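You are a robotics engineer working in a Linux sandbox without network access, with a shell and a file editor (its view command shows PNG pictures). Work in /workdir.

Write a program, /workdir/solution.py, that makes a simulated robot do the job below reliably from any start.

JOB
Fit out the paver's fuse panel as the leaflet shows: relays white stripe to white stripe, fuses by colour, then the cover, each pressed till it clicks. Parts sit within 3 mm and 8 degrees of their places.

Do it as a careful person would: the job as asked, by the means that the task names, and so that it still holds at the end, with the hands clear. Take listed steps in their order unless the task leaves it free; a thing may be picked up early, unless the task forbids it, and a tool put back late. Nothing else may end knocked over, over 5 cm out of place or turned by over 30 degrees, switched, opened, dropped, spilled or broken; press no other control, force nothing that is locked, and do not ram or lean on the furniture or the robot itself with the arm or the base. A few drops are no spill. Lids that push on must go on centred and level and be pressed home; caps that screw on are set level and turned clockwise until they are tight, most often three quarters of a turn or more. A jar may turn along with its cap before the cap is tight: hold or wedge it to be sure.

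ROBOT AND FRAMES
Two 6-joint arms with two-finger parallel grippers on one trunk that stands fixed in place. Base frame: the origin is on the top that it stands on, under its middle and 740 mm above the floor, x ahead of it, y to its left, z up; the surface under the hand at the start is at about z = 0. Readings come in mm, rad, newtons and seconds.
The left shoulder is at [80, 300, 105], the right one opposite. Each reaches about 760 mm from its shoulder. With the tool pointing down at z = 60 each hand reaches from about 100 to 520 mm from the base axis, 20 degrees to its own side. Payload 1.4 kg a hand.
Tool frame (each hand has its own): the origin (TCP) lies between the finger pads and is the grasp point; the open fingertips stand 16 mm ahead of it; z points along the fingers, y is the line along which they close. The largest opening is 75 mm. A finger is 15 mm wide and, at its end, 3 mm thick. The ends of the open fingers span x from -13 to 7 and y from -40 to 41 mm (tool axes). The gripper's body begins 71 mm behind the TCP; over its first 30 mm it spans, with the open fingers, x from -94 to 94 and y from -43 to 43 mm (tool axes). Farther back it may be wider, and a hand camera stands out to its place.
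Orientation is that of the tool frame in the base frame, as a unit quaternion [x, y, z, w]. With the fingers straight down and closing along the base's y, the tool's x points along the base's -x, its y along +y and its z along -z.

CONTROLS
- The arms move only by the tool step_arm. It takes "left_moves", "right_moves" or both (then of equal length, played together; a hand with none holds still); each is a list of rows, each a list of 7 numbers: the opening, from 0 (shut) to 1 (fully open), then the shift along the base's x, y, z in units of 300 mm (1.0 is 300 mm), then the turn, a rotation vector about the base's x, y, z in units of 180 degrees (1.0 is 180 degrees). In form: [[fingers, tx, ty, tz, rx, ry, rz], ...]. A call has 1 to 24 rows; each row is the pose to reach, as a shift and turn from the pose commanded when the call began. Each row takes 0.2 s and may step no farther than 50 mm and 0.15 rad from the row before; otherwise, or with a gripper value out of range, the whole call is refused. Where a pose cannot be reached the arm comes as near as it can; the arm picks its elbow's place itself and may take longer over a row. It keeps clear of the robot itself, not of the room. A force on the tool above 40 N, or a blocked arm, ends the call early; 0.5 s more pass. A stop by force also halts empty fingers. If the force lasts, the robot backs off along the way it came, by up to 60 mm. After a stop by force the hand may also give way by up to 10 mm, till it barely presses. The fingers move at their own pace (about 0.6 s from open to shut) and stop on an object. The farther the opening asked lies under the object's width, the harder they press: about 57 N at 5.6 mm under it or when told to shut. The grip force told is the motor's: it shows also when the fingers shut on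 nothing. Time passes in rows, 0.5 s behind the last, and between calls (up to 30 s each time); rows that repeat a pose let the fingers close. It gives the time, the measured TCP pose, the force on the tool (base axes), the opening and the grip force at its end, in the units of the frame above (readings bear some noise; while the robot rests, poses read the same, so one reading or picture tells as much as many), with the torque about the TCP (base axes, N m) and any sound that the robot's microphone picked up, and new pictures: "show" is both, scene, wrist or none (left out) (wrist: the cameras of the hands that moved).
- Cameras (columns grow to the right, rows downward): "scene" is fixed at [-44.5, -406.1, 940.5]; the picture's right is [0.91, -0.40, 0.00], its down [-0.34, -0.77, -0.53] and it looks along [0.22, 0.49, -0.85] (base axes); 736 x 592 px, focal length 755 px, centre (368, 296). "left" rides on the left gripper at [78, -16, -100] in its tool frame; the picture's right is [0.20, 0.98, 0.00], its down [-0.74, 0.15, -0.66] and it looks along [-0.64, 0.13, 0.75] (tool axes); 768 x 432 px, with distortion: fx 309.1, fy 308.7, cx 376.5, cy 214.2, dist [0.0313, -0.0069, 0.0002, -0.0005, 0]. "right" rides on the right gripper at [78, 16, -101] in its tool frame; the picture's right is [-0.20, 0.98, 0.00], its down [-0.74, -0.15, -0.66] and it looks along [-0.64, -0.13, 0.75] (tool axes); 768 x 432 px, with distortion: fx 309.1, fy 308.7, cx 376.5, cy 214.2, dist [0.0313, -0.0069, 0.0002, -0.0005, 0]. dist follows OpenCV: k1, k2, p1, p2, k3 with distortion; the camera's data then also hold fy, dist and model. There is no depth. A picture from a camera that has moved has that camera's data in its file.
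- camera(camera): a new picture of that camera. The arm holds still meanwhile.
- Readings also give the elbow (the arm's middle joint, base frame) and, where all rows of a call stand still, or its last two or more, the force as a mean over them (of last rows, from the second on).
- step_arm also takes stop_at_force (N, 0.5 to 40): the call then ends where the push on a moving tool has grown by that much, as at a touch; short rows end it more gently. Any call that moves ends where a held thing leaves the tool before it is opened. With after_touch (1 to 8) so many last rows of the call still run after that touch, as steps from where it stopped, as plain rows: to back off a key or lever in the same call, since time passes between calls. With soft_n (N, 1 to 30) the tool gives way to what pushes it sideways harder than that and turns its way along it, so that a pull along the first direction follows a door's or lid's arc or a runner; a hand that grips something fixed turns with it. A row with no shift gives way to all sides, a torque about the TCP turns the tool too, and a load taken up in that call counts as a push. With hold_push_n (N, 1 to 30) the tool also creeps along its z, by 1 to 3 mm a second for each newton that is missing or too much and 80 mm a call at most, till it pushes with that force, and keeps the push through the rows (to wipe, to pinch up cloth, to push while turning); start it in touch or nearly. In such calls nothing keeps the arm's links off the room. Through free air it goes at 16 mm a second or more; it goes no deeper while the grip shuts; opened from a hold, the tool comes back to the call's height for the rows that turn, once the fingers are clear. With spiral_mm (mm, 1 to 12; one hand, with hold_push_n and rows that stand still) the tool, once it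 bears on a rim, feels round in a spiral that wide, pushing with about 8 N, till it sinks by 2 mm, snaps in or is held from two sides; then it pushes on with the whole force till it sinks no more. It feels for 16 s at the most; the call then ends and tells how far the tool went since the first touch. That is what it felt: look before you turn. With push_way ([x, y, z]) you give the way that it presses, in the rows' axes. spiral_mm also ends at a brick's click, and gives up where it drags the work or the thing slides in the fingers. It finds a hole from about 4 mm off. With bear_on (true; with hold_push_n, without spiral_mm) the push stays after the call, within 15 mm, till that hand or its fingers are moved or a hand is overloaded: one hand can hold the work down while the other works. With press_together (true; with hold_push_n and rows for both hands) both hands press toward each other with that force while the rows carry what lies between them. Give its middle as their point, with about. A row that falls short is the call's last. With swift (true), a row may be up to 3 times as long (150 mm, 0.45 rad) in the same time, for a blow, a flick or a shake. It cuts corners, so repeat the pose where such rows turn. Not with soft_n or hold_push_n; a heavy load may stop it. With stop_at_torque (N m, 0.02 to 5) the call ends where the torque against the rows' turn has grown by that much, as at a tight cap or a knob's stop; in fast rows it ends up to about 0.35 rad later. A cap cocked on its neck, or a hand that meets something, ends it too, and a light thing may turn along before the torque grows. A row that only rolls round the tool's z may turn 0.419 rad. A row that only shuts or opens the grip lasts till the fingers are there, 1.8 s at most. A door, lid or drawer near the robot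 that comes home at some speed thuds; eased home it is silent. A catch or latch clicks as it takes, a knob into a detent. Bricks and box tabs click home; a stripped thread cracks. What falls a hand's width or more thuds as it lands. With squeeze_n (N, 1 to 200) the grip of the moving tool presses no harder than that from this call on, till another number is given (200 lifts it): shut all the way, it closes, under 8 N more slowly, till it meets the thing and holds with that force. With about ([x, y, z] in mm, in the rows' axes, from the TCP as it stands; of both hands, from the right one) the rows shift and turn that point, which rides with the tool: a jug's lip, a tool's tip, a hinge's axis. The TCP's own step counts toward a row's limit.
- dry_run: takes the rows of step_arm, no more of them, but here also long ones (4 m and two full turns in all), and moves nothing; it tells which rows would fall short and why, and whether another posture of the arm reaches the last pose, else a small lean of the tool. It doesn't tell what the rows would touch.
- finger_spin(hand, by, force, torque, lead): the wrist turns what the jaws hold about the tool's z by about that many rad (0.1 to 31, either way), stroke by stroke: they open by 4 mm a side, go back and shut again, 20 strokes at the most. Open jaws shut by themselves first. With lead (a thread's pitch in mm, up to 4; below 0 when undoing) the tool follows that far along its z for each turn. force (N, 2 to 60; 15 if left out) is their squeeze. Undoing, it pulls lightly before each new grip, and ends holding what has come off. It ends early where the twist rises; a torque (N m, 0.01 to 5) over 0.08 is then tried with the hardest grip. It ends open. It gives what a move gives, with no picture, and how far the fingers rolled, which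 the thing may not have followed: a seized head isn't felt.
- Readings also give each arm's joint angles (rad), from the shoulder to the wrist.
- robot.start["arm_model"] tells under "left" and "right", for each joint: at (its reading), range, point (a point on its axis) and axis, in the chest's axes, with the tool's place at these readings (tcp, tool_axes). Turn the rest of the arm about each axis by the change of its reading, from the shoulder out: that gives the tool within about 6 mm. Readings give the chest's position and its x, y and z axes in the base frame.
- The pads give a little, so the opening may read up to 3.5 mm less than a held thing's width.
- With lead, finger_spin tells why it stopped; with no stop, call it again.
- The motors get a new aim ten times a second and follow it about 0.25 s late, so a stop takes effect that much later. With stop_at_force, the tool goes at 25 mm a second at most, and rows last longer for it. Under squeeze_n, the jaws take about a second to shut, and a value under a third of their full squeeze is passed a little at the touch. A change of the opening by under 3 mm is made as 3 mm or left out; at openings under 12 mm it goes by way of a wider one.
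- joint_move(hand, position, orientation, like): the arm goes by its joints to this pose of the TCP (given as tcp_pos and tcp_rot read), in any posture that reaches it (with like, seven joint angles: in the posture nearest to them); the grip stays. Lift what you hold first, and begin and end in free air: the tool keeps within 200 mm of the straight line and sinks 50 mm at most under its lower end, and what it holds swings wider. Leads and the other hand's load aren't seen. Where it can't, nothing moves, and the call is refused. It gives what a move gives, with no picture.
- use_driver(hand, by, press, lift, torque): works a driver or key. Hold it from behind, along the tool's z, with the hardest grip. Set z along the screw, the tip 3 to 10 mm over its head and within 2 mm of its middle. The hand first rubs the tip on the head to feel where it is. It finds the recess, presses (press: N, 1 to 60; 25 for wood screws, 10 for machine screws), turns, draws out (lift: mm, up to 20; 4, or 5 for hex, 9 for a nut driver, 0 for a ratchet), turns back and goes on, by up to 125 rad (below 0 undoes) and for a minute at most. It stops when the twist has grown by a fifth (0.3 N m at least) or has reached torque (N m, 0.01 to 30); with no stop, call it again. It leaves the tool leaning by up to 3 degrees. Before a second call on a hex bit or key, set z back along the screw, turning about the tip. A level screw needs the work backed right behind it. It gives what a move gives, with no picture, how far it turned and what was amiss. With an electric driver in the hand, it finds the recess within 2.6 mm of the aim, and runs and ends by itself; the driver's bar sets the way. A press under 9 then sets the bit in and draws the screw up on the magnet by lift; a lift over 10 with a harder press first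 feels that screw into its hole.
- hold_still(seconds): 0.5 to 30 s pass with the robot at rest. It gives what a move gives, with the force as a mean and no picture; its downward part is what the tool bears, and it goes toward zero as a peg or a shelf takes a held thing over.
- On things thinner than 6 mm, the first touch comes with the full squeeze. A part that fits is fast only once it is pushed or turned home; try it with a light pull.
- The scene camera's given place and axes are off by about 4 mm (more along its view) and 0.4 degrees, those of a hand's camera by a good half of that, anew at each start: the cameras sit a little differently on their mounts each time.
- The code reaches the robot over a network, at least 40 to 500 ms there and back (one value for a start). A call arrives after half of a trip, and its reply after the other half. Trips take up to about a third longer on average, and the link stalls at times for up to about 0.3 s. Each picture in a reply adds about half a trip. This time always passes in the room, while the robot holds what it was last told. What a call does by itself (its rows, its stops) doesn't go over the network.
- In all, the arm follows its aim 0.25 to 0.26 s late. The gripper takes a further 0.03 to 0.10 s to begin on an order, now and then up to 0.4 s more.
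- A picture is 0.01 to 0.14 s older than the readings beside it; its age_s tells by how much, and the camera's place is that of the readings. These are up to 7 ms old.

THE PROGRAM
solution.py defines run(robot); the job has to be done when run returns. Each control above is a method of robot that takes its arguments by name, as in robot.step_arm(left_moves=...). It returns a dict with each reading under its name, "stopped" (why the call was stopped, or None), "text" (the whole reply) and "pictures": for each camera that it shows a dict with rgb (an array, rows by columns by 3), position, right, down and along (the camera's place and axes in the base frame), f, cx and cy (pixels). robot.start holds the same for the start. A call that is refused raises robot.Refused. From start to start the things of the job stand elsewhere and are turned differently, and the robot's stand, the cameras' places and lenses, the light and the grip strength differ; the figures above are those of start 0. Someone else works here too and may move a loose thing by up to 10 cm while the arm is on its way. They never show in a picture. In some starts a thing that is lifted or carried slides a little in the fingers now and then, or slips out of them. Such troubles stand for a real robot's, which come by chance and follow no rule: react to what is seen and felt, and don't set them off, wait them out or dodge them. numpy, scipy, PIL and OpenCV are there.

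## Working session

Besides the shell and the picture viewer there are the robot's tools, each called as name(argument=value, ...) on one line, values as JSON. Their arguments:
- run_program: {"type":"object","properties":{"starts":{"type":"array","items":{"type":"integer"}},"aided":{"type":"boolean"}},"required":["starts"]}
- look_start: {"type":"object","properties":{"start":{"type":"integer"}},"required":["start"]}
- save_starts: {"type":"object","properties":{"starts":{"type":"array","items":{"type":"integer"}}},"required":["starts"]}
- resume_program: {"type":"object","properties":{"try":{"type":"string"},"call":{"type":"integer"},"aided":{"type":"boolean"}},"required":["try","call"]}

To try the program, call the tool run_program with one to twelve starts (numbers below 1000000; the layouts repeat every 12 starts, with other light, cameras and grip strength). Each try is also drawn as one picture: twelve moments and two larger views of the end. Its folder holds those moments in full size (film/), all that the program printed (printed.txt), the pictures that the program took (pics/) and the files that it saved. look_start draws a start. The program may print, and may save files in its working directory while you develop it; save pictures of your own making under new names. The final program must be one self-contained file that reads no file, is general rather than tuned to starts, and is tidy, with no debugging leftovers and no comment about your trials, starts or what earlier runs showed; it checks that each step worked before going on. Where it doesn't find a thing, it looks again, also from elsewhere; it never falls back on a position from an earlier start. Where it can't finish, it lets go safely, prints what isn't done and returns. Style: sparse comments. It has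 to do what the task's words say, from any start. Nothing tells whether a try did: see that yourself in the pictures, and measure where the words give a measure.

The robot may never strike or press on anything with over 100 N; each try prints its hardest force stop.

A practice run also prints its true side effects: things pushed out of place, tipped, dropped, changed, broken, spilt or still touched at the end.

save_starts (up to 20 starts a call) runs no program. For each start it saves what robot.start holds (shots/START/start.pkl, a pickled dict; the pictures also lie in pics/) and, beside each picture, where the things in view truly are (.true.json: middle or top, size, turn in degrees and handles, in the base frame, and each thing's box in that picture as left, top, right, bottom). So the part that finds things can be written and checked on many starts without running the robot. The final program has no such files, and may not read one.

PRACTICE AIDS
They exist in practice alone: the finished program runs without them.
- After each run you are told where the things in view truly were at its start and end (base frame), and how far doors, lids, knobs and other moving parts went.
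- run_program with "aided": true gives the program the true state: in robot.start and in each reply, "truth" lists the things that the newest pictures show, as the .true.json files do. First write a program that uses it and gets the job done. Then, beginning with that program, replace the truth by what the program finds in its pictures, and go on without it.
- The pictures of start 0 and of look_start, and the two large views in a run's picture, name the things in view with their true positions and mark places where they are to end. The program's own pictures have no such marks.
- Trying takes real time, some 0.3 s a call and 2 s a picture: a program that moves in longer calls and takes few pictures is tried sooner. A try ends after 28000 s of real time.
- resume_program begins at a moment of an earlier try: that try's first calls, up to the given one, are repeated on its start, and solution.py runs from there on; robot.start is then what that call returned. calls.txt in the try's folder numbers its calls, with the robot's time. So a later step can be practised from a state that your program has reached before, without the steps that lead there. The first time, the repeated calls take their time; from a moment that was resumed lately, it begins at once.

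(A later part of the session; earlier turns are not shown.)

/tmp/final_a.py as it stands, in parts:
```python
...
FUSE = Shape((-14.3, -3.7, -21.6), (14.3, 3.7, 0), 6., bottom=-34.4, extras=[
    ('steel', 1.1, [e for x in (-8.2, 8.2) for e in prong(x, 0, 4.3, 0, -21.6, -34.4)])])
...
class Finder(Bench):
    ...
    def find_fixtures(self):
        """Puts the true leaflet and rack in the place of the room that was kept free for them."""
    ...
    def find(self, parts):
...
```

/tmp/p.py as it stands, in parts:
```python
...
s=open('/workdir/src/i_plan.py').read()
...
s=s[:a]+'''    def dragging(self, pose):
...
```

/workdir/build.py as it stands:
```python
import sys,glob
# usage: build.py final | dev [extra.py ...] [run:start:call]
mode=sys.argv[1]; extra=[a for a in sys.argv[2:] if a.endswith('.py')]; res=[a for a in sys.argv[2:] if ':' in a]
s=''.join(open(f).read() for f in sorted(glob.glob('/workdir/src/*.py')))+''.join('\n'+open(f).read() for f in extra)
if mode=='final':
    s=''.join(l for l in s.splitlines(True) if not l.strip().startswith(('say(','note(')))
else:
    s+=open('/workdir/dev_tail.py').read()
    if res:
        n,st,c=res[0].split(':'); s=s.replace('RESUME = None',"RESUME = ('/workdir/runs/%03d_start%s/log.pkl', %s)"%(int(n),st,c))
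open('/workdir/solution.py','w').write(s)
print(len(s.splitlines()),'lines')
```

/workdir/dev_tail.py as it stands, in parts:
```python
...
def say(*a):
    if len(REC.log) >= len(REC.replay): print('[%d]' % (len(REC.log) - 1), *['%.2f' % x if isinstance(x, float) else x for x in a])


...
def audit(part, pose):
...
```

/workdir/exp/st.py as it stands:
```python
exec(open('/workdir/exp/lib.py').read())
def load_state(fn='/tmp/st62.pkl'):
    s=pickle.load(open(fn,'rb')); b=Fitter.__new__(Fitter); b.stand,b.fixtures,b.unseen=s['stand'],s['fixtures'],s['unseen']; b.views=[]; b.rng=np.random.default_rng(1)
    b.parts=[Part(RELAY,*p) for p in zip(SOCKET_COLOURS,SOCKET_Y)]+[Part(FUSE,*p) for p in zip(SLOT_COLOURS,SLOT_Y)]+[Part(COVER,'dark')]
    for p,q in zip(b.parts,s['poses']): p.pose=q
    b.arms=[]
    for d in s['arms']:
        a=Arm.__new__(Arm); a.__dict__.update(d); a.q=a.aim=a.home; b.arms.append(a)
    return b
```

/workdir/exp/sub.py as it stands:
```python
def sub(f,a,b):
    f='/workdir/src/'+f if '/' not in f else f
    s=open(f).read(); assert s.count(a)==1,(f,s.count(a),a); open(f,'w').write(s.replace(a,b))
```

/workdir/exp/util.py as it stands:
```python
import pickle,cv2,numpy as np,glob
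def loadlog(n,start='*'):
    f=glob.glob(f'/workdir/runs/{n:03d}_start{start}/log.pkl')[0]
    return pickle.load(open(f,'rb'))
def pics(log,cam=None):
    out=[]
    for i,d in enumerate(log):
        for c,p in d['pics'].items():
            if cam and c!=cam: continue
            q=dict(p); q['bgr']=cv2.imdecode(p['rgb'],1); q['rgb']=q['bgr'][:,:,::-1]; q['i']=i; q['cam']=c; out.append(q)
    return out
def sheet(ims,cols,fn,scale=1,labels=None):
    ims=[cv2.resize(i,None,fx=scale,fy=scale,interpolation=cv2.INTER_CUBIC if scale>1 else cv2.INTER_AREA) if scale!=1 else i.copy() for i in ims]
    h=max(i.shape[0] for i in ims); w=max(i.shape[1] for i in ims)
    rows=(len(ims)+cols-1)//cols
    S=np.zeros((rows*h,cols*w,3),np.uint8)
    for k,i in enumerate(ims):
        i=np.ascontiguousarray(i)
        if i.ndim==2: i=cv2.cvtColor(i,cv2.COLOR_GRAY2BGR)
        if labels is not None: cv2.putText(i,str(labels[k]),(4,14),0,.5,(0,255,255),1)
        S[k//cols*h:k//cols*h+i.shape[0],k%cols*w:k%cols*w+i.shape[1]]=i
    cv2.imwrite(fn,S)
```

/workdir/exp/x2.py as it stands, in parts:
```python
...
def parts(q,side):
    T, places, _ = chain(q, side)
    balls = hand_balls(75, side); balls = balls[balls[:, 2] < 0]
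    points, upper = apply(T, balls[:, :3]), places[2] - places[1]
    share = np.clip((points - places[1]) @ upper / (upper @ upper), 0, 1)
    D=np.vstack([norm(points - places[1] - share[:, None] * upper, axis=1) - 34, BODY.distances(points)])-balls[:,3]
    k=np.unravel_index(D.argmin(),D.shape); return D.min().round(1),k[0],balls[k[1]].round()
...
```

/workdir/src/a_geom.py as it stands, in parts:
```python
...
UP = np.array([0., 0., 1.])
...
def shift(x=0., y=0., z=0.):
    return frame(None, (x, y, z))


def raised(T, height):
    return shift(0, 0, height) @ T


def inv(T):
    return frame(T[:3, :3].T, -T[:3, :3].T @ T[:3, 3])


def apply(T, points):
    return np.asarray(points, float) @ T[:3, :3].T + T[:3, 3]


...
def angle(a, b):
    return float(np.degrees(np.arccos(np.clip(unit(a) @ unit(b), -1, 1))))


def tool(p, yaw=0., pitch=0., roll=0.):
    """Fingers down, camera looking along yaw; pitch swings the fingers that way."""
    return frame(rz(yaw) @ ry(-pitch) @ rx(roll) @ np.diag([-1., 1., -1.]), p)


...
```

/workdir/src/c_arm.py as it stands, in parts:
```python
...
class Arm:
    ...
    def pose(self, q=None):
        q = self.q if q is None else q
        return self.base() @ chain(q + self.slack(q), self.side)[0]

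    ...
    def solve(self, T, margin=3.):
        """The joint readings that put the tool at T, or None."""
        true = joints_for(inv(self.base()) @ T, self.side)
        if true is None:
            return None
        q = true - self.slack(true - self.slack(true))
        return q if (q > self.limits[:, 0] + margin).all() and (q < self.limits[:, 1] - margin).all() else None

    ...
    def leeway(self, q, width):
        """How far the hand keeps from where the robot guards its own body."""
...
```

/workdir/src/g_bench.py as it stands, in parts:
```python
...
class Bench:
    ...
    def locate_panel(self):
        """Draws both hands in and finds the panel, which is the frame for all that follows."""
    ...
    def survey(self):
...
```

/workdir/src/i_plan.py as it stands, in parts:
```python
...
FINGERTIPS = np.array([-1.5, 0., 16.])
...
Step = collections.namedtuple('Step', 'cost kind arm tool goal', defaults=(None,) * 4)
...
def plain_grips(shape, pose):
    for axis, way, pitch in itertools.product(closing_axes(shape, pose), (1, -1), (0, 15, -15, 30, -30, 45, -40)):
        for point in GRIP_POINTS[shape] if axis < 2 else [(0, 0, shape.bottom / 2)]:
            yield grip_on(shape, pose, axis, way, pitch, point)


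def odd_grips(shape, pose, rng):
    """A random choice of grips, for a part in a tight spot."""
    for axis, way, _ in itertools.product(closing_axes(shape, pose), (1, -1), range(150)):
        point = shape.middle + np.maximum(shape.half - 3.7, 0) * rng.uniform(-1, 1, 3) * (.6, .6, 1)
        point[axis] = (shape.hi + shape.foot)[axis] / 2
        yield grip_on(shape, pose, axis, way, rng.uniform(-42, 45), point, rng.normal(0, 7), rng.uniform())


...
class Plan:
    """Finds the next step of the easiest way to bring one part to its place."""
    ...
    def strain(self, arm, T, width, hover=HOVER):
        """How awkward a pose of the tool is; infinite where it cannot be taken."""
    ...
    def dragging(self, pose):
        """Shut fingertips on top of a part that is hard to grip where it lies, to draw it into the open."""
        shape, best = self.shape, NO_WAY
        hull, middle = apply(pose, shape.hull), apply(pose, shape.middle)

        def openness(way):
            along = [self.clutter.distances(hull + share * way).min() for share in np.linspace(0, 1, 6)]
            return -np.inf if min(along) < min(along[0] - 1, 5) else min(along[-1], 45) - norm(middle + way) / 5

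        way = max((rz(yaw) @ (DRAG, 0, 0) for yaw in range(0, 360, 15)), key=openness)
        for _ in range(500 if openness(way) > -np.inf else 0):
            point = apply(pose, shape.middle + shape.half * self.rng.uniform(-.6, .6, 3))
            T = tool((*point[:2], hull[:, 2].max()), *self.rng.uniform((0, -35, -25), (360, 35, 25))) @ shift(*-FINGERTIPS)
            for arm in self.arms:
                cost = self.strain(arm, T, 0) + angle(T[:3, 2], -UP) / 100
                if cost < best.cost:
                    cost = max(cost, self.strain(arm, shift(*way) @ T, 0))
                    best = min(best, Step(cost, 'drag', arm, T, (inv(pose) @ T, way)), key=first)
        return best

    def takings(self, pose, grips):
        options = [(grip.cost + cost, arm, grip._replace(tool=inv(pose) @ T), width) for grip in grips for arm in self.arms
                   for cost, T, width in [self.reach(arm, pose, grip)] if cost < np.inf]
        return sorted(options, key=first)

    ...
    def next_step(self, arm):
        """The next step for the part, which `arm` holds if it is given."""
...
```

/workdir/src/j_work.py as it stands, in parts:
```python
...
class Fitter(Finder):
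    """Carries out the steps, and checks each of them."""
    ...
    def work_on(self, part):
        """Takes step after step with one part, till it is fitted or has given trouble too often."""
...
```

```bash
cd /workdir; cat exp/sub.py; python - <<'EOF'
exec(open('/workdir/exp/sub.py').read())
sub('src/i_plan.py','''        for _ in range(500 if openness(way) > -np.inf else 0):
            point = apply(pose, shape.middle + shape.half * self.rng.uniform(-.6, .6, 3))
            T = tool((*point[:2], hull[:, 2].max()), *self.rng.uniform((0, -35, -25), (360, 35, 25))) @ shift(*-FINGERTIPS)
            for arm in self.arms:
                cost = self.strain(arm, T, 0) + angle(T[:3, 2], -UP) / 100
                if cost < best.cost:
                    cost = max(cost, self.strain(arm, shift(*way) @ T, 0))
                    best = min(best, Step(cost, 'drag', arm, T, (inv(pose) @ T, way)), key=first)
        return best
''','''        for arm in self.arms if openness(way) > -np.inf else ():
            least, kept = np.inf, None
            for k in range(3000):
                draw = self.rng.uniform(-1, 1, 6) if k < 2700 or kept is None else kept + self.rng.normal(0, .08, 6)
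                point = apply(pose, shape.middle + .5 * shape.half * np.clip(draw[:3], -1, 1))
                T = tool(point, *draw[3:] * (180, 45, 35))
                T = raised(T, hull[:, 2].max() - point[2] - apply(T, TIP_EDGES)[:, 2].min() + T[2, 3]) @ shift(*-FINGERTIPS)
                cost = self.strain(arm, T, 0) + angle(T[:3, 2], -UP) / 100
                if cost < least and self.strain(arm, shift(*way) @ T, 0) < np.inf:
                    least, kept = cost, draw
                    best = min(best, Step(cost, 'drag', arm, T, (inv(pose) @ T, way)), key=first)
        return best
''')
EOF
grep -n "FINGERTIPS" src/*.py
```

```text
def sub(f,a,b):
    f='/workdir/src/'+f if '/' not in f else f
    s=open(f).read(); assert s.count(a)==1,(f,s.count(a),a); open(f,'w').write(s.replace(a,b))
src/i_plan.py:7:FINGERTIPS = np.array([-1.5, 0., 16.])
src/i_plan.py:222:                T = raised(T, hull[:, 2].max() - point[2] - apply(T, TIP_EDGES)[:, 2].min() + T[2, 3]) @ shift(*-FINGERTIPS)
src/j_work.py:100:    def descend(self, arm, T, heights, tip=FINGERTIPS, **options):
src/j_work.py:225:        top, clicks = frame(T[:3, :3], seat[:3, 3]) @ shift(*-FINGERTIPS), arm.clicks
src/j_work.py:229:        self.bear_down(arm, top, FINGERTIPS, (4, 9, 14, 19, 23, 27, 30))
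```

```bash
cd /workdir; python - <<'EOF'
exec(open('/workdir/exp/sub.py').read())
sub('src/i_plan.py','''                point = apply(pose, shape.middle + .5 * shape.half * np.clip(draw[:3], -1, 1))
                T = tool(point, *draw[3:] * (180, 45, 35))
                T = raised(T, hull[:, 2].max() - point[2] - apply(T, TIP_EDGES)[:, 2].min() + T[2, 3]) @ shift(*-FINGERTIPS)
''','''                x, y, _ = apply(pose, shape.middle + .4 * shape.half * np.clip(draw[:3], -1, 1))
                lowest = FINGERTIPS + (6.5 * np.sign(draw[4]), 0, 0)
                T = tool((x, y, hull[:, 2].max()), *draw[3:] * (180, 45, 35)) @ shift(*-lowest)
''')
EOF
cat > exp/p8.py <<'EOF'
exec(open('/workdir/exp/st.py').read())
b=load_state(); part=b.parts[6]
P0=part.pose.copy()
for dx,dy in [(0,0),(8,0),(0,-8),(8,-8),(-8,0),(0,8),(14,53),(35,42)]:
    part.pose=shift(dx,dy)@P0; t0=time.time()
    pl=Plan(b,part); o=pl.takings(part.pose,plain_grips(FUSE,part.pose)); o2=pl.takings(part.pose,odd_grips(FUSE,part.pose,pl.rng))
    d=pl.dragging(part.pose); t1=time.time(); s=pl.next_step(None)
    print((dx,dy),'plain',[(round(x[0],1),x[1].name[0],round(x[2].span)) for x in o[:3]],'odd',[(round(x[0],1),x[1].name[0],round(x[2].span)) for x in o2[:3]],'drag %.1f'%d.cost,d.arm and (d.arm.name,d.goal[1].round(),d.arm.solve(d.tool).round(),round(d.arm.leeway(d.arm.solve(d.tool),0))),'->',s.kind,'%.1f'%s.cost,'%.0fs'%(time.time()-t1))
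EOF
export OMP_NUM_THREADS=1 OPENBLAS_NUM_THREADS=1; time python exp/p8.py
```

```text
(0, 0) plain [] odd [] drag 1.6 ('left', array([14., 53.,  0.]), array([ 88.,  24., 104.,  11.,  64., -20.]), 10) -> drag 1.4 8s
(8, 0) plain [] odd [] drag 1.8 ('left', array([ 0., 55.,  0.]), array([ 88.,  25., 100.,  18.,  62., -30.]), 9) -> drag 2.0 8s
(0, -8) plain [] odd [] drag 1.9 ('left', array([14., 53.,  0.]), array([ 89.,  24., 103.,  10.,  62., -23.]), 9) -> drag 2.1 8s
(8, -8) plain [] odd [] drag inf None -> drag 2.5 7s
(-8, 0) plain [] odd [] drag 1.0 ('left', array([28., 48.,  0.]), array([ 88.,  33.,  86.,  43.,  50., -95.]), 16) -> drag 1.1 8s
(0, 8) plain [] odd [] drag 0.8 ('left', array([14., 53.,  0.]), array([ 88.,  27.,  96.,  28.,  55., -50.]), 17) -> drag 0.9 8s
(14, 53) plain [(np.float64(0.5), 'r', 29), (np.float64(0.6), 'r', 29), (np.float64(1.1), 'r', 29)] odd [(np.float64(0.7), 'r', 29), (np.float64(0.8), 'r', 29), (np.float64(0.8), 'r', 29)] drag 0.0 ('right', array([-55.,   0.,   0.]), array([109., -21., 145.,  57.,  90., -89.]), 26) -> take 2.9 1s
(35, 42) plain [(np.float64(0.8), 'r', 29), (np.float64(1.0), 'r', 29), (np.float64(1.0), 'r', 29)] odd [(np.float64(0.8), 'r', 29), (np.float64(0.9), 'r', 29), (np.float64(1.0), 'r', 29)] drag 0.0 ('right', array([-53.,  14.,   0.]), array([ 71., -16., 142.,  56.,  88.,  56.]), 25) -> take 3.1 1s
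real	1m49.500s
user	1m49.374s
sys	0m0.030s
```

```bash
cd /workdir; cat > exp/o4.py <<'EOF'
TIME_LIMIT = 700.
def _do_job(self):
    self.locate_panel()
    self.survey()
    self.find_fixtures()
    self.find(self.parts)
    say('found', [(part.name[:3], part.pose is not None and audit(part, part.pose)) for part in self.parts])
    for _ in range(2):
        self.work_on(self.parts[6])
Fitter.do_job = _do_job
EOF
python build.py dev exp/o4.py
```

```text
2150 lines
```

run_program(starts=[62,50,38,26,14,74], aided=true)

```text
start 62: the program ran to its end; ended at 440 s after 209 calls; force stops 0; side effects: none; picture: runs/023_start62/film.png
truly, at the start (base frame, mm): orange fuse middle [215.0, -106.0, 22.0], turned -90.0 degrees; yellow fuse middle [255.0, -65.0, 4.0], turned -101.0 degrees; green fuse middle [103.0, -62.0, 4.0], turned 96.0 degrees; blue fuse middle [27.0, -175.0, 4.0], turned 49.0 degrees; green fuse middle [303.0, -222.0, 4.0], turned 35.0 degrees; red fuse middle [143.0, -172.0, 4.0], turned -84.0 degrees; grey relay middle [176.0, 208.0, 14.0], turned -14.0 degrees; brown relay middle [141.0, -8.0, 14.0], turned -2.0 degrees; grey relay middle [237.0, 142.0, 14.0], turned -165.0 degrees; fuse panel cover middle [393.0, 310.0, 18.0], turned -28.0 degrees; fuse panel leaflet middle [535.0, -32.0, 133.0], turned -110.0 degrees; contact cleaner can middle [665.0, 550.0, 99.0], turned -70.0 degrees; terminals box middle [665.0, -430.0, 30.0], turned -95.0 degrees
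truly, at the end (base frame, mm): orange fuse middle [215.0, -106.0, 22.0], turned -90.0 degrees; yellow fuse middle [255.0, -65.0, 4.0], turned -101.0 degrees; green fuse middle [103.0, -62.0, 4.0], turned 96.0 degrees; blue fuse middle [330.0, -22.0, 41.0], turned -90.0 degrees; green fuse middle [303.0, -222.0, 4.0], turned 35.0 degrees; red fuse middle [143.0, -172.0, 4.0], turned -84.0 degrees; grey relay middle [176.0, 208.0, 14.0], turned -14.0 degrees; brown relay middle [141.0, -8.0, 14.0], turned -2.0 degrees; grey relay middle [237.0, 142.0, 14.0], turned -165.0 degrees; fuse panel cover middle [393.0, 310.0, 18.0], turned -28.0 degrees
Not fitted: grey relay, brown relay, grey relay, orange fuse, yellow fuse, green fuse, green fuse, red fuse, cover

calls 210 pics 43 cpu 42

start 50: the program ran to its end; ended at 467 s after 218 calls; force stops 0; side effects: none; picture: runs/023_start50/film.png
truly, at the start (base frame, mm): orange fuse middle [215.0, -106.0, 22.0], turned -90.0 degrees; yellow fuse middle [255.0, -65.0, 4.0], turned -101.0 degrees; green fuse middle [103.0, -62.0, 4.0], turned 96.0 degrees; blue fuse middle [27.0, -175.0, 4.0], turned 49.0 degrees; green fuse middle [303.0, -222.0, 4.0], turned 35.0 degrees; red fuse middle [143.0, -172.0, 4.0], turned -84.0 degrees; grey relay middle [176.0, 208.0, 14.0], turned -14.0 degrees; brown relay middle [141.0, -8.0, 14.0], turned -2.0 degrees; grey relay middle [237.0, 142.0, 14.0], turned -165.0 degrees; fuse panel cover middle [393.0, 310.0, 18.0], turned -28.0 degrees; fuse panel leaflet middle [535.0, -32.0, 133.0], turned -110.0 degrees; contact cleaner can middle [665.0, 550.0, 99.0], turned -70.0 degrees; terminals box middle [665.0, -430.0, 30.0], turned -95.0 degrees
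truly, at the end (base frame, mm): orange fuse middle [215.0, -106.0, 22.0], turned -90.0 degrees; yellow fuse middle [255.0, -65.0, 4.0], turned -101.0 degrees; green fuse middle [103.0, -62.0, 4.0], turned 96.0 degrees; blue fuse middle [329.0, -22.0, 40.0], turned -90.0 degrees; green fuse middle [303.0, -222.0, 4.0], turned 35.0 degrees; red fuse middle [143.0, -172.0, 4.0], turned -84.0 degrees; grey relay middle [176.0, 208.0, 14.0], turned -14.0 degrees; brown relay middle [141.0, -8.0, 14.0], turned -2.0 degrees; grey relay middle [237.0, 142.0, 14.0], turned -165.0 degrees; fuse panel cover middle [393.0, 310.0, 18.0], turned -28.0 degrees
Not fitted: grey relay, brown relay, grey relay, orange fuse, yellow fuse, green fuse, green fuse, red fuse, cover

calls 219 pics 44 cpu 48

start 38: the program ran to its end; ended at 440 s after 236 calls; force stops 0; side effects: none; picture: runs/023_start38/film.png
truly, at the start (base frame, mm): orange fuse middle [215.0, -106.0, 22.0], turned -90.0 degrees; yellow fuse middle [255.0, -65.0, 4.0], turned -101.0 degrees; green fuse middle [103.0, -62.0, 4.0], turned 96.0 degrees; blue fuse middle [27.0, -175.0, 4.0], turned 49.0 degrees; green fuse middle [303.0, -222.0, 4.0], turned 35.0 degrees; red fuse middle [143.0, -172.0, 4.0], turned -84.0 degrees; grey relay middle [176.0, 208.0, 14.0], turned -14.0 degrees; brown relay middle [141.0, -8.0, 14.0], turned -2.0 degrees; grey relay middle [237.0, 142.0, 14.0], turned -165.0 degrees; fuse panel cover middle [393.0, 310.0, 18.0], turned -28.0 degrees; fuse panel leaflet middle [535.0, -32.0, 133.0], turned -110.0 degrees; contact cleaner can middle [665.0, 550.0, 99.0], turned -70.0 degrees; terminals box middle [665.0, -430.0, 30.0], turned -95.0 degrees
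truly, at the end (base frame, mm): orange fuse middle [215.0, -106.0, 22.0], turned -90.0 degrees; yellow fuse middle [255.0, -65.0, 4.0], turned -101.0 degrees; green fuse middle [103.0, -62.0, 4.0], turned 96.0 degrees; blue fuse middle [330.0, -22.0, 40.0], turned -90.0 degrees; green fuse middle [303.0, -222.0, 4.0], turned 35.0 degrees; red fuse middle [143.0, -172.0, 4.0], turned -84.0 degrees; grey relay middle [176.0, 208.0, 14.0], turned -14.0 degrees; brown relay middle [141.0, -8.0, 14.0], turned -2.0 degrees; grey relay middle [237.0, 142.0, 14.0], turned -165.0 degrees; fuse panel cover middle [393.0, 310.0, 18.0], turned -28.0 degrees
Not fitted: grey relay, brown relay, grey relay, orange fuse, yellow fuse, green fuse, green fuse, red fuse, cover

calls 237 pics 46 cpu 48

start 26: the program ran to its end; ended at 459 s after 214 calls; force stops 0; side effects: none; picture: runs/023_start26/film.png
truly, at the start (base frame, mm): orange fuse middle [215.0, -106.0, 22.0], turned -90.0 degrees; yellow fuse middle [255.0, -65.0, 4.0], turned -101.0 degrees; green fuse middle [103.0, -62.0, 4.0], turned 96.0 degrees; blue fuse middle [27.0, -175.0, 4.0], turned 49.0 degrees; green fuse middle [303.0, -222.0, 4.0], turned 35.0 degrees; red fuse middle [143.0, -172.0, 4.0], turned -84.0 degrees; grey relay middle [176.0, 208.0, 14.0], turned -14.0 degrees; brown relay middle [141.0, -8.0, 14.0], turned -2.0 degrees; grey relay middle [237.0, 142.0, 14.0], turned -165.0 degrees; fuse panel cover middle [393.0, 310.0, 18.0], turned -28.0 degrees; fuse panel leaflet middle [535.0, -32.0, 133.0], turned -110.0 degrees; contact cleaner can middle [665.0, 550.0, 99.0], turned -70.0 degrees; terminals box middle [665.0, -430.0, 30.0], turned -95.0 degrees
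truly, at the end (base frame, mm): orange fuse middle [215.0, -106.0, 22.0], turned -90.0 degrees; yellow fuse middle [255.0, -65.0, 4.0], turned -101.0 degrees; green fuse middle [103.0, -62.0, 4.0], turned 96.0 degrees; blue fuse middle [330.0, -22.0, 40.0], turned -90.0 degrees; green fuse middle [303.0, -222.0, 4.0], turned 35.0 degrees; red fuse middle [143.0, -172.0, 4.0], turned -84.0 degrees; grey relay middle [176.0, 208.0, 14.0], turned -14.0 degrees; brown relay middle [141.0, -8.0, 14.0], turned -2.0 degrees; grey relay middle [237.0, 142.0, 14.0], turned -165.0 degrees; fuse panel cover middle [393.0, 310.0, 18.0], turned -28.0 degrees
Not fitted: grey relay, brown relay, grey relay, orange fuse, yellow fuse, green fuse, green fuse, red fuse, cover

calls 215 pics 42 cpu 41

start 14: the program ran to its end; ended at 397 s after 210 calls; force stops 0; side effects: none; picture: runs/023_start14/film.png
truly, at the start (base frame, mm): orange fuse middle [215.0, -106.0, 22.0], turned -90.0 degrees; yellow fuse middle [255.0, -65.0, 4.0], turned -101.0 degrees; green fuse middle [103.0, -62.0, 4.0], turned 96.0 degrees; blue fuse middle [27.0, -175.0, 4.0], turned 49.0 degrees; green fuse middle [303.0, -222.0, 4.0], turned 35.0 degrees; red fuse middle [143.0, -172.0, 4.0], turned -84.0 degrees; grey relay middle [176.0, 208.0, 14.0], turned -14.0 degrees; brown relay middle [141.0, -8.0, 14.0], turned -2.0 degrees; grey relay middle [237.0, 142.0, 14.0], turned -165.0 degrees; fuse panel cover middle [393.0, 310.0, 18.0], turned -28.0 degrees; fuse panel leaflet middle [535.0, -32.0, 133.0], turned -110.0 degrees; contact cleaner can middle [665.0, 550.0, 99.0], turned -70.0 degrees; terminals box middle [665.0, -430.0, 30.0], turned -95.0 degrees
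truly, at the end (base frame, mm): orange fuse middle [215.0, -106.0, 22.0], turned -90.0 degrees; yellow fuse middle [255.0, -65.0, 4.0], turned -101.0 degrees; green fuse middle [103.0, -62.0, 4.0], turned 96.0 degrees; blue fuse middle [329.0, -22.0, 41.0], turned -90.0 degrees; green fuse middle [303.0, -222.0, 4.0], turned 35.0 degrees; red fuse middle [143.0, -172.0, 4.0], turned -84.0 degrees; grey relay middle [176.0, 208.0, 14.0], turned -14.0 degrees; brown relay middle [141.0, -8.0, 14.0], turned -2.0 degrees; grey relay middle [237.0, 142.0, 14.0], turned -165.0 degrees; fuse panel cover middle [393.0, 310.0, 18.0], turned -28.0 degrees
Not fitted: grey relay, brown relay, grey relay, orange fuse, yellow fuse, green fuse, green fuse, red fuse, cover

calls 211 pics 44 cpu 39

start 74: the program ran to its end; ended at 390 s after 205 calls; force stops 0; side effects: none; picture: runs/023_start74/film.png
truly, at the start (base frame, mm): orange fuse middle [215.0, -106.0, 22.0], turned -90.0 degrees; yellow fuse middle [255.0, -65.0, 4.0], turned -101.0 degrees; green fuse middle [103.0, -62.0, 4.0], turned 96.0 degrees; blue fuse middle [27.0, -175.0, 4.0], turned 49.0 degrees; green fuse middle [303.0, -222.0, 4.0], turned 35.0 degrees; red fuse middle [143.0, -172.0, 4.0], turned -84.0 degrees; grey relay middle [176.0, 208.0, 14.0], turned -14.0 degrees; brown relay middle [141.0, -8.0, 14.0], turned -2.0 degrees; grey relay middle [237.0, 142.0, 14.0], turned -165.0 degrees; fuse panel cover middle [393.0, 310.0, 18.0], turned -28.0 degrees; fuse panel leaflet middle [535.0, -32.0, 133.0], turned -110.0 degrees; contact cleaner can middle [665.0, 550.0, 99.0], turned -70.0 degrees; terminals box middle [665.0, -430.0, 30.0], turned -95.0 degrees
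truly, at the end (base frame, mm): orange fuse middle [215.0, -106.0, 22.0], turned -90.0 degrees; yellow fuse middle [255.0, -65.0, 4.0], turned -101.0 degrees; green fuse middle [103.0, -62.0, 4.0], turned 96.0 degrees; blue fuse middle [330.0, -22.0, 41.0], turned -90.0 degrees; green fuse middle [303.0, -222.0, 4.0], turned 35.0 degrees; red fuse middle [143.0, -172.0, 4.0], turned -84.0 degrees; grey relay middle [176.0, 208.0, 14.0], turned -14.0 degrees; brown relay middle [141.0, -8.0, 14.0], turned -2.0 degrees; grey relay middle [237.0, 142.0, 14.0], turned -165.0 degrees; fuse panel cover middle [393.0, 310.0, 18.0], turned -28.0 degrees
Not fitted: grey relay, brown relay, grey relay, orange fuse, yellow fuse, green fuse, green fuse, red fuse, cover

calls 206 pics 43 cpu 41
```

```bash
cd /workdir; for s in 62 50 38 26 14 74; do echo "--- $s"; grep -E "==|dragged|recheck|inserted|STOPPED|REFUSED|^[a-zA-Z]|fit blue" runs/023_start$s/say.txt | tail -n +2 | cut -c1-170; done
```

```text
--- 62
[94] == blue fuse drag left 1.13 [-306. -219.   23.] tilt 43 t=211
[102] recheck blue fuse 1.41 [0.88 0.85 1.  ] err [ 0.6 -0.2  0.1] tilt 90/89
[114]   dragged [13.15 43.46  0.49 -0.04  0.01 -0.01] [-0.7, -9.1, 0.9]
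[122]   fit blue fuse [-295.77 -186.9     4.1 ] [-0.69 -0.72  0.  ] 2 0.91 0.97
[122] == blue fuse take right 3.06 [-290. -181.   19.] tilt 15 t=130
[132] recheck blue fuse 2.67 [0.97 1.   1.  ] err [-1.   2.3  0.1] tilt 90/89
[146] == blue fuse set_down right 2.17 [-105.    4.   21.] tilt 12 t=328
[157] == blue fuse take right 0.50 [-116.   15.   17.] tilt 0 t=350
[163] recheck blue fuse 1.35 [1.08 1.   1.  ] err [-0.  -0.6  0.1] tilt 90/89
[173] == blue fuse pivot right 0.48 [  48. -100.   53.] tilt 46 t=376
[185] == blue fuse insert right 0.06 [  1. -79.  67.] tilt 16 t=401
[203] inserted True 9.20 [-0.27 -0.35 -0.71 -0.09  0.22  0.01]
Not fitted: grey relay, brown relay, grey relay, orange fuse, yellow fuse, green fuse, green fuse, red fuse, cover
--- 50
[92] == blue fuse drag left 1.32 [-303. -218.   23.] tilt 41 t=224
[98] recheck blue fuse 2.20 [0.83 0.47 1.  ] err [-0.5  0.8  0.1] tilt 90/89
[110]   dragged [12.8  45.37  0.42 -0.03  0.   -0.01] [-0.9, -8.5, 1.3]
[116]   fit blue fuse [-294.48 -185.99    1.65] [-0.67 -0.74  0.07] 2 0.76 0.97
[116]   fit blue fuse [-293.79 -186.52    2.23] [-0.62 -0.78  0.07] 2 0.67 0.98
[116] == blue fuse take right 2.80 [-290. -182.   17.] tilt 0 t=114
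[126] recheck blue fuse 4.27 [0.82 1.   1.  ] err [ 0.7  2.  -2.4] tilt 87/89
[145] == blue fuse set_down right 2.13 [-113.   14.   21.] tilt 1 t=340
[158] == blue fuse take right 0.50 [-106.    8.   17.] tilt 0 t=362
[164] recheck blue fuse 1.02 [0.96 1.   1.  ] err [-0.2  0.9  0.1] tilt 90/89
[174] == blue fuse pivot right 0.49 [  48. -100.   54.] tilt 48 t=391
[184] == blue fuse insert right 0.05 [  1. -77.  68.] tilt 14 t=414
[212] inserted True 8.10 [ 0.2  -0.16 -1.2   0.1   0.16  0.03]
Not fitted: grey relay, brown relay, grey relay, orange fuse, yellow fuse, green fuse, green fuse, red fuse, cover
--- 38
[94] == blue fuse drag left 1.73 [-302. -223.   23.] tilt 44 t=203
[100] recheck blue fuse 2.48 [0.86 0.58 1.  ] err [1.9 0.3 0.1] tilt 90/89
[112]   dragged [13.68 45.24 -0.37 -0.03 -0.   -0.01] [1.2, -8.9, 1.1]
[126]   fit blue fuse [-294.37 -185.14    4.1 ] [-0.65 -0.76  0.  ] 2 0.59 0.72
[126] == blue fuse take right 2.77 [-290. -180.   17.] tilt 0 t=287
[132] recheck blue fuse 1.02 [0.84 1.   1.  ] err [-0.2  0.8  0.1] tilt 90/89
[153] == blue fuse set_down right 2.13 [-105.    5.   21.] tilt 1 t=312
[164] == blue fuse take right 0.50 [-115.   15.   17.] tilt 0 t=333
[170] recheck blue fuse 1.44 [1.03 0.99 1.  ] err [-0.8 -0.9  0.1] tilt 90/89
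[178] == blue fuse pivot right 0.50 [  45. -100.   56.] tilt 47 t=356
[190] == blue fuse insert right 0.05 [  0. -81.  69.] tilt 13 t=379
[212] inserted False 9.69 [-2.04  0.4   9.38 -0.09  0.29  0.25]
[230] inserted True 10.11 [-0.2  -2.48 -0.23 -0.43  0.23 -0.36]
Not fitted: grey relay, brown relay, grey relay, orange fuse, yellow fuse, green fuse, green fuse, red fuse, cover
--- 26
[92] == blue fuse drag left 1.20 [-303. -217.   23.] tilt 41 t=215
[98] recheck blue fuse 0.75 [0.85 0.56 1.  ] err [0.4 1.  0.1] tilt 90/89
[114]   dragged [12.9  44.23 -0.03 -0.04  0.   -0.01] [-0.2, -9.7, 1.3]
[120]   fit blue fuse [-293.28 -185.68    4.1 ] [-0.66 -0.75  0.  ] 2 0.71 0.55
[120] == blue fuse take right 2.86 [-289. -181.   17.] tilt 0 t=116
[130] recheck blue fuse 2.55 [0.78 0.99 1.  ] err [-1.3  0.6  0.1] tilt 90/89
[147] == blue fuse set_down right 2.13 [-107.    6.   20.] tilt 1 t=333
[160] == blue fuse take right 0.50 [-115.   15.   17.] tilt 0 t=360
[166] recheck blue fuse 1.84 [1.05 0.99 1.  ] err [-0.1 -1.   0.1] tilt 90/89
[173] == blue fuse pivot right 0.48 [  47. -100.   55.] tilt 45 t=385
[186] == blue fuse insert right 0.07 [  1. -79.  69.] tilt 18 t=411
[208] inserted True 8.33 [-1.84  1.68 -1.24 -0.07  0.26  0.35]
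Not fitted: grey relay, brown relay, grey relay, orange fuse, yellow fuse, green fuse, green fuse, red fuse, cover
--- 14
[92] == blue fuse drag left 1.26 [-304. -217.   23.] tilt 42 t=192
[98] recheck blue fuse 0.73 [0.85 0.53 1.  ] err [0.7 0.7 0.1] tilt 90/89
[110]   dragged [13.35 44.33  0.11 -0.04  0.   -0.01] [0.7, -8.3, 2.4]
[118]   fit blue fuse [-296.27 -185.67    4.1 ] [-0.68 -0.73  0.  ] 2 0.77 0.91
[118] == blue fuse take right 2.92 [-292. -181.   17.] tilt 0 t=111
[128] recheck blue fuse 1.50 [0.85 1.   1.  ] err [-0.8  0.4  0.1] tilt 90/89
[147] == blue fuse set_down right 2.12 [-106.    5.   19.] tilt 1 t=294
[158] == blue fuse take right 0.50 [-116.   15.   17.] tilt 0 t=316
[164] recheck blue fuse 2.54 [1.07 1.   1.  ] err [-0.9 -1.5  0.1] tilt 90/89
[173] == blue fuse pivot right 0.52 [  46. -100.   57.] tilt 47 t=339
[184] == blue fuse insert right 0.05 [  0. -78.  71.] tilt 13 t=361
[204] inserted True 9.53 [-0.2  -0.22 -1.57 -0.15  0.34  0.09]
Not fitted: grey relay, brown relay, grey relay, orange fuse, yellow fuse, green fuse, green fuse, red fuse, cover
--- 74
[92] == blue fuse drag left 1.15 [-305. -219.   23.] tilt 44 t=191
[100] recheck blue fuse 3.08 [0.88 0.63 1.  ] err [2.  2.1 0.1] tilt 90/89
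[114]   dragged [13.83 45.22 -0.49 -0.03  0.   -0.01] [0.0, -8.6, 0.7]
[120]   fit blue fuse [-294.25 -186.5     2.66] [-0.67 -0.74  0.02] 2 0.77 0.87
[120] == blue fuse take right 2.98 [-293. -185.   19.] tilt 15 t=118
[130] recheck blue fuse 1.93 [0.97 1.   1.  ] err [ 0.3 -0.2 -0.2] tilt 87/89
[145] == blue fuse set_down right 2.20 [-109.    9.   22.] tilt 17 t=292
[156] == blue fuse take right 0.50 [-114.   15.   17.] tilt 0 t=312
[162] recheck blue fuse 1.94 [1.06 1.   1.  ] err [ 0.1 -1.2  0.1] tilt 90/89
[171] == blue fuse pivot right 0.48 [  46. -100.   55.] tilt 45 t=334
[181] == blue fuse insert right 0.06 [  1. -80.  68.] tilt 14 t=355
[199] inserted True 8.38 [ 0.03 -0.48 -0.23  0.04  0.26 -0.3 ]
Not fitted: grey relay, brown relay, grey relay, orange fuse, yellow fuse, green fuse, green fuse, red fuse, cover
```

```bash
cd /workdir; cp -r src src_ctx9; for s in 60 62 64 66 67 69; do echo "--- $s"; grep -B7 -A4 -E "in the way" runs/021_start$s/say.txt | cut -c1-190; done
```

```text
--- 60
[359]   push 23 [-3.64  0.38 -2.96  0.35  1.08 -0.62] snap
[360] inserted True 8.72 [-0.36  0.5   0.22  0.36  0.44 -0.51]
[362] == orange fuse take left 1.36 [   0. -261.   18.] tilt 15 t=668
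[365]   reset [ 0.29  1.64 -1.39  1.31 -1.08  0.88]
[366]   way round 348.50 [349. 349. 231.]
[366] recheck orange fuse 0.78 [0.97 0.82 1.  ] err [-0.3  0.7  0.1] tilt 90/89
[369]   down 26 [ 0.07 -0.56  5.82 -0.82 -0.21  0.06]
orange fuse: something is in the way
[371] == orange fuse take left 2.13 [   0. -258.   18.] tilt 30 t=683
[374]   reset [-0.58 -2.21  0.97 -1.38 -1.1  -0.68]
[375]   way round 275.11 [275. 275. 147.]
[375] recheck orange fuse 1.41 [0.96 0.38 1.  ] err [0.8 1.5 0.1] tilt 90/89
--- 62
[295]   way round 403.67 [442. 411. 404.]
[295]   way round 403.67 [442. 411. 404.]
[295] measure brown relay 30.13 lean 47 [-8.8  0.4  5.2] 0.75 err [ 0.2 -0.1 -1.3] tilt 87/90
[295] == brown relay set_down left 2.29 [-176.   18.   37.] tilt 47 t=537
[300]   reset [-0.49  0.67  0.97 -2.04 -0.99  0.61]
[301] track brown relay 0.41 lean 47 [-8.8  0.7  5.2] 0.64 err [ 1.6 -0.6 -0.5] tilt 1/3
[305]   down 16 [-2.87  3.19  1.07  1.32  0.5  -0.72]
brown relay: something is in the way
[310] == brown relay set_down left 2.31 [-172.   20.   37.] tilt 47 t=556
[313]   reset [-0.65 -0.27  0.69 -1.62 -1.57 -0.91]
[314] sight left reach 1.03 [ 0.61 -0.19 -0.79 -0.15 -0.09 -0.1 ]
[314] track brown relay 0.59 lean 47 [-8.9  0.5  5.2] 0.61 err [-0.  -1.7 -1.1] tilt 0/2
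--- 64
[564]   down 13 [ 1.74 -4.84  2.34 -1.05  0.19  0.68]
yellow fuse: the left arm would come too near the robot
[601] == yellow fuse take left 4.88 [-272.  -51.   17.] tilt 43 t=996
[604]   reset [ 0.33 -0.36  0.88 -0.76  0.63  0.78]
[605]   way round 295.18 [295. 295. 255.]
[605] recheck yellow fuse 1.26 [0.92 1.   1.  ] err [-0.2  3.   0.1] tilt 90/89
[611]   down 26 [-1.57  0.91  1.57 -0.    0.15 -0.41]
yellow fuse: something is in the way
[646] == yellow fuse take left 4.57 [-270.  -50.   18.] tilt 18 t=1025
[649]   reset [-0.49  0.8  -1.38  1.55 -0.94 -0.98]
[650]   way round 333.38 [333. 333. 232.]
[650] recheck yellow fuse 3.27 [0.99 1.   1.  ] err [-0.  -0.2  0.1] tilt 90/89
--- 66
[383] track grey relay 0.35 lean 91 [-14.9   0.2   8.8] 0.66 err [-0.1  1.   0.8] tilt 90/89
[385]   down 16 [-0.11  0.04 -1.32  0.15  0.16 -0.08]
[387]   down 4 [-0.16 -0.43 -0.89  0.09  0.24 -0.22]
[392] == grey relay take right 2.88 [-110.  117.   20.] tilt 45 t=123
[403]   reset [ 0.42  1.72 -1.18 -0.82 -1.15 -0.91]
[404]   way round 278.68 [279. 221. 216.]
[404] recheck grey relay 2.22 [0.75 0.78 1.  ] err [-0.2 -0.8 -0.1] tilt 90/90
grey relay: something is in the way
[418] == grey relay take left 3.11 [-112.  118.   22.] tilt 40 t=542
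[427]   reset [ 0.56  0.69  0.71 -1.23  1.03 -0.98]
[428]   way round 373.94 [381. 374. 359.]
[428] recheck grey relay 1.28 [0.75 1.   1.  ] err [ 0.3 -0.1 -0.1] tilt 90/90
--- 67
[157] inserted True 6.61 [ 0.36 -0.03 -0.68 -0.09  0.28  0.12]
[159] == brown relay take right 3.96 [-188.   25.   25.] tilt 40 t=114
[168]   reset [ 0.09  1.33  0.71 -1.23 -1.34  0.61]
[169]   way round 403.24 [403. 390. 377.]
[169] recheck brown relay 1.24 [0.68 1.   1.  ] err [ 0.9  1.1 -0.1] tilt 90/90
[171]   down 26 [ 0.05 -0.28  0.29 -0.27 -0.12 -0.15]
[172]   down 13 [-0.27  0.12  1.74  0.37 -0.21  0.39]
brown relay: something is in the way
[178] == brown relay take right 4.90 [-187.   25.   24.] tilt 0 t=328
[183]   reset [ 0.4   1.2  -1.15 -1.27  0.94 -0.87]
[184]   way round 402.99 [403. 349. 345.]
[184] recheck brown relay 1.19 [0.96 0.9  1.  ] err [ 0.9  0.2 -0.1] tilt 90/90
--- 69
[343] inserted True 6.79 [-1.04 -1.34 -0.25  0.02  0.19 -0.19]
[345] == orange fuse take right 5.58 [ -77. -111.   22.] tilt 35 t=114
[354]   reset [ 0.5   1.02  0.97 -1.42  0.86  1.15]
[355]   way round 248.96 [249. 249. 185.]
[355] recheck orange fuse 0.70 [0.73 0.9  1.  ] err [-0.1  0.5 -0.5] tilt 102/102
[357]   down 26 [-0.05  0.81 -0.65  0.02 -0.04 -0.01]
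[358]   down 13 [ 0.15 -0.78  0.55 -0.12 -0.22  0.11]
orange fuse: something is in the way
[360] == orange fuse take left 5.55 [ -77. -112.   21.] tilt 9 t=600
[369]   reset [ 0.23  1.56 -1.02 -1.25 -0.54  1.09]
[370] sight left reach 1.05 [-0.57  0.   -0.14  0.13  0.01 -0.1 ]
[370]   way round 260.52 [261. 261. 209.]
```

```bash
cd /workdir; for s in 65 67 68; do echo "--- $s"; grep -B12 -A8 -E "STOPPED" runs/021_start$s/say.txt | cut -c1-200; done; cat exp/calls.py
```

```text
--- 65
[159] sight right reach 1.04 [ 0.02 -0.42 -0.28 -0.09 -0.06  0.01]
[159] track grey relay 0.39 lean 2 [-0.7  0.4  1.3] 0.75 err [ 0.4  1.1 -0.6] tilt 1/2
[160]   down 27.50 [ 0.41 -0.82  0.63  0.21 -0.32 -0.29]
[161]   down 14.50 [-0.29 -0.93  0.79  0.07 -0.42 -0.26]
[162] sight right reach 0.89 [-0.45 -0.13  0.34  0.12 -0.07  0.04]
[162] track grey relay 0.18 lean 1 [-0.7  0.3  1.3] 0.82 err [ 0.3  1.2 -0.8] tilt 1/2
[167]   down 12.00 [ 0.51 -0.26  0.97  0.27 -0.15 -0.04]
[169]   push 5 [ 0.17  1.95  6.5   0.06  0.04 -0.1 ] None
[170]   push 10 [ 0.11  1.17  3.3   0.28 -0.08 -0.3 ] None
[171]   push 15 [ 0.15  1.12  0.69  0.28 -0.05 -0.33] None
[172]   push 19 [ 0.24  1.38 -0.11  0.36 -0.   -0.24] None
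[173]   push 23 [-1.44  1.4  -1.92  0.44  0.32 -0.37] None
  [174] STOPPED stopped in row 4 (right hand): the force on the tool passed its limit at 40 N (the readings are from after the stop); the commanded pose is now the measured one
[175] inserted True 6.50 [ 0.3   2.   -1.05  0.25 -0.05 -0.02]
[177] == brown relay take right 4.59 [-107.   -5.   24.] tilt 0 t=319
[181]   reset [-0.53 -1.39  0.94 -0.78 -1.02 -0.75]
[182] sight right reach 0.96 [ 0.21 -0.25  0.22  0.01  0.22  0.04]
[182]   way round 398.91 [399. 348. 348.]
[182] recheck brown relay 0.41 [0.97 0.91 1.  ] err [ 0.   0.2 -0.1] tilt 90/90
[183]   down 26 [-0.54  0.27  0.39  0.07 -0.03  0.14]
[184]   down 13 [-0.59 -0.23  0.87  0.1   0.24  0.1 ]
--- 67
[277] sight left reach 0.78 [-0.03  0.14  0.19  0.14  0.11  0.06]
[277] track brown relay 0.56 lean 2 [-1.9  0.1  1.7] 1.12 err [-0.3 -0.2 -1. ] tilt 1/1
[278]   down 27.50 [-0.68 -0.12 -0.67  0.32  0.43 -0.03]
[279]   down 14.50 [-0.63  0.48  0.5   0.14  0.16 -0.13]
[280] sight left reach 0.77 [ 0.19  0.16  0.7  -0.01 -0.04  0.1 ]
[280] track brown relay 0.20 lean 2 [-1.9  0.1  1.6] 1.05 err [-0.3 -0.7 -1.9] tilt 0/1
[288]   down 12.00 [ 0.29 -0.16 -1.53 -0.04  0.02  0.  ]
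[290]   push 5 [-0.35  0.32  6.1   0.01  0.1  -0.03] None
[291]   push 10 [-0.69 -0.3   4.22  0.03  0.16 -0.12] None
[292]   push 15 [-1.01 -0.67  2.88  0.03  0.16 -0.05] None
[293]   push 19 [-2.09 -0.94  1.33  0.17  0.31 -0.12] None
[294]   push 23 [-2.72  1.39 -0.59  0.37  0.7   0.16] None
  [295] STOPPED stopped in row 4 (left hand): the force on the tool passed its limit at 40 N (the readings are from after the stop); the commanded pose is now the measured one
[296] inserted True 6.10 [-0.66 -1.   -0.82  0.06  0.07  0.05]
[298] == grey relay take right 4.87 [-110.   86.   24.] tilt 0 t=384
[308]   reset [ 0.65  1.63 -0.97 -0.56 -1.14  0.69]
[309]   way round 418.80 [419. 417. 369.]
[309] recheck grey relay 1.19 [0.6 1.  1. ] err [ 0.2  0.9 -0.1] tilt 90/90
[311]   down 26 [-0.66  0.51 -1.   -0.06 -0.07  0.09]
[313]   down 13 [ 0.19  0.18  0.06  0.08 -0.24  0.06]
[317]   down 0 [-1.23 -2.96  0.92 -0.65  0.15  0.03]
--- 68
[355]   push 10 [ 0.39 -0.29  8.25  0.03 -0.01  0.11] None
[356]   push 15 [-0.26 -0.67  7.82  0.01  0.05  0.06] None
[357] inserted False 8.80 [ 1.49  0.83  9.05 -0.07 -0.15  0.19]
[359]   down 14.50 [-0.07  0.59 -1.11  0.14  0.06  0.06]
[360] sight left reach 0.61 [-0.19 -0.58  0.18 -0.01 -0.05  0.01]
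[360] track grey relay 0.13 lean 2 [-2.9 -0.2  0.8] 0.87 err [-0.1  0.4 -0.6] tilt 0/2
[361]   down 12.00 [ 0.22  0.06 -0.86 -0.04  0.04 -0.08]
[363]   push 5 [-0.42 -0.75  8.6  -0.09 -0.01 -0.19] None
[364]   push 10 [-0.94 -1.01  8.29 -0.03  0.09 -0.17] None
[365]   push 15 [-0.74 -0.59  7.76 -0.03  0.17 -0.1 ] None
[366]   push 19 [-1.95 -0.87  6.9   0.09  0.29 -0.23] None
[367]   push 23 [-2.38  0.18  5.78  0.23  0.43 -0.17] None
  [368] STOPPED stopped in row 4 (left hand): the force on the tool passed its limit at 40 N (the readings are from after the stop); the commanded pose is now the measured one
[369] inserted True 8.60 [-0.94 -1.42 -0.72  0.33  0.22 -0.85]
[371] == orange fuse take left 0.68 [-189. -153.   17.] tilt 0 t=682
[375]   reset [ 0.19  1.26 -0.92  1.2   1.05  0.71]
[376]   way round 377.41 [377. 377. 223.]
[376] recheck orange fuse 0.76 [0.98 0.95 1.  ] err [1.  0.5 0.1] tilt 90/89
[378]   down 26 [-0.07 -0.07 -0.05 -0.1  -0.23 -0.07]
[380]   down 13 [-0.34 -0.61  1.32 -0.18 -0.22 -0.12]
[382]   down 0 [-0.06  0.48 -0.59 -0.02 -0.22 -0.05]
--
[583]   push 4 [-0.96 -0.9   7.1  -0.43  0.17 -0.03] None
[584]   push 8 [-0.84 -1.67  3.78 -0.65  0.25 -0.13] None
[585]   push 11 [-0.55 -1.75 -0.72 -0.61  0.21 -0.16] snap
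[586] inserted True 7.10 [-0.86 -0.64  0.26 -0.49  0.13 -0.06]
[588] == green fuse take left 6.54 [-68. -97.  24.] tilt 13 t=935
[597]   reset [ 0.67  1.3   0.82 -0.92  1.27  0.85]
[598]   way round 366.01 [366. 366. 253.]
[598] recheck green fuse 1.34 [0.94 1.   1.  ] err [ 0.1  0.7 -0.7] tilt 104/105
[601]   down 26 [ 1.58  0.16 -0.82  0.03  0.06  0.  ]
[602]   down 13 [ 0.38  0.62  0.42 -0.02  0.02  0.13]
[603]   down 0 [ 0.2   0.31  0.59 -0.05  0.    0.09]
[604] gripped 33.00 34.40
  [605] STOPPED stopped in row 3 (left hand): the held thing left the tool; the commanded pose is now the measured one
green fuse: the left arm stopped: stopped in row 3 (left hand): the held thing left the tool; the commanded pose is now the measured one
[610] sight left reach 0.93 [ 0.08  0.4  -0.61  0.19  0.01  0.08]
[614]   try green fuse [ -80. -104.    4.] 3.46
[614]   fit green fuse [ -74.27 -101.08    6.7 ] [-0.59  0.77 -0.25] 2 0.89 0.99
[614] == green fuse take right 6.25 [ -70. -103.   22.] tilt 15 t=1097
[623]   reset [ 0.44  1.22 -0.15  0.6   1.44  1.42]
[624]   way round 331.63 [332. 332. 242.]
[624] recheck green fuse 1.27 [0.89 0.98 1.  ] err [0.6 0.7 0.7] tilt 103/103
import sys; sys.path.insert(0,'/workdir/exp')
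from util import *
np.set_printoptions(precision=1,suppress=True,linewidth=170)
n,st=sys.argv[1].split(':'); log=loadlog(int(n),st)
for a in sys.argv[2:]:
    full=a.endswith('t'); a=a.rstrip('t'); lo,hi=(map(int,a.split('-')) if '-' in a else (int(a),int(a)))
    for i in range(lo,hi+1):
        d=log[i]; name,kw=d['call']; h=kw.get('hand') or ('left' if 'left_moves' in kw else 'right')
        if name=='step_arm' or name=='joint_move':
            rows=kw.get(h+'_moves',[[0]])
            print(i,h[0],name[:4],len(rows),'%.0f'%(rows[-1][0]*75),{k:v for k,v in kw.items() if k in('squeeze_n',)},'t%.1f'%d['time_s'],np.array(d[h+'_tcp_pos']),'q',np.degrees(d[h+'_joint angles'])[[0,1,3,4,5,6]].round(),'F',np.array(d[h+'_force']),'w',d[h+'_width'],d[h+'_finger_force'],d.get('heard') or '',d.get('stopped') or '')
        else: print(i,name)
        if full: print('    ',[l for l in d.get('text','').split('\n') if not l.startswith(('left_','right_','chest','time_s'))])
```

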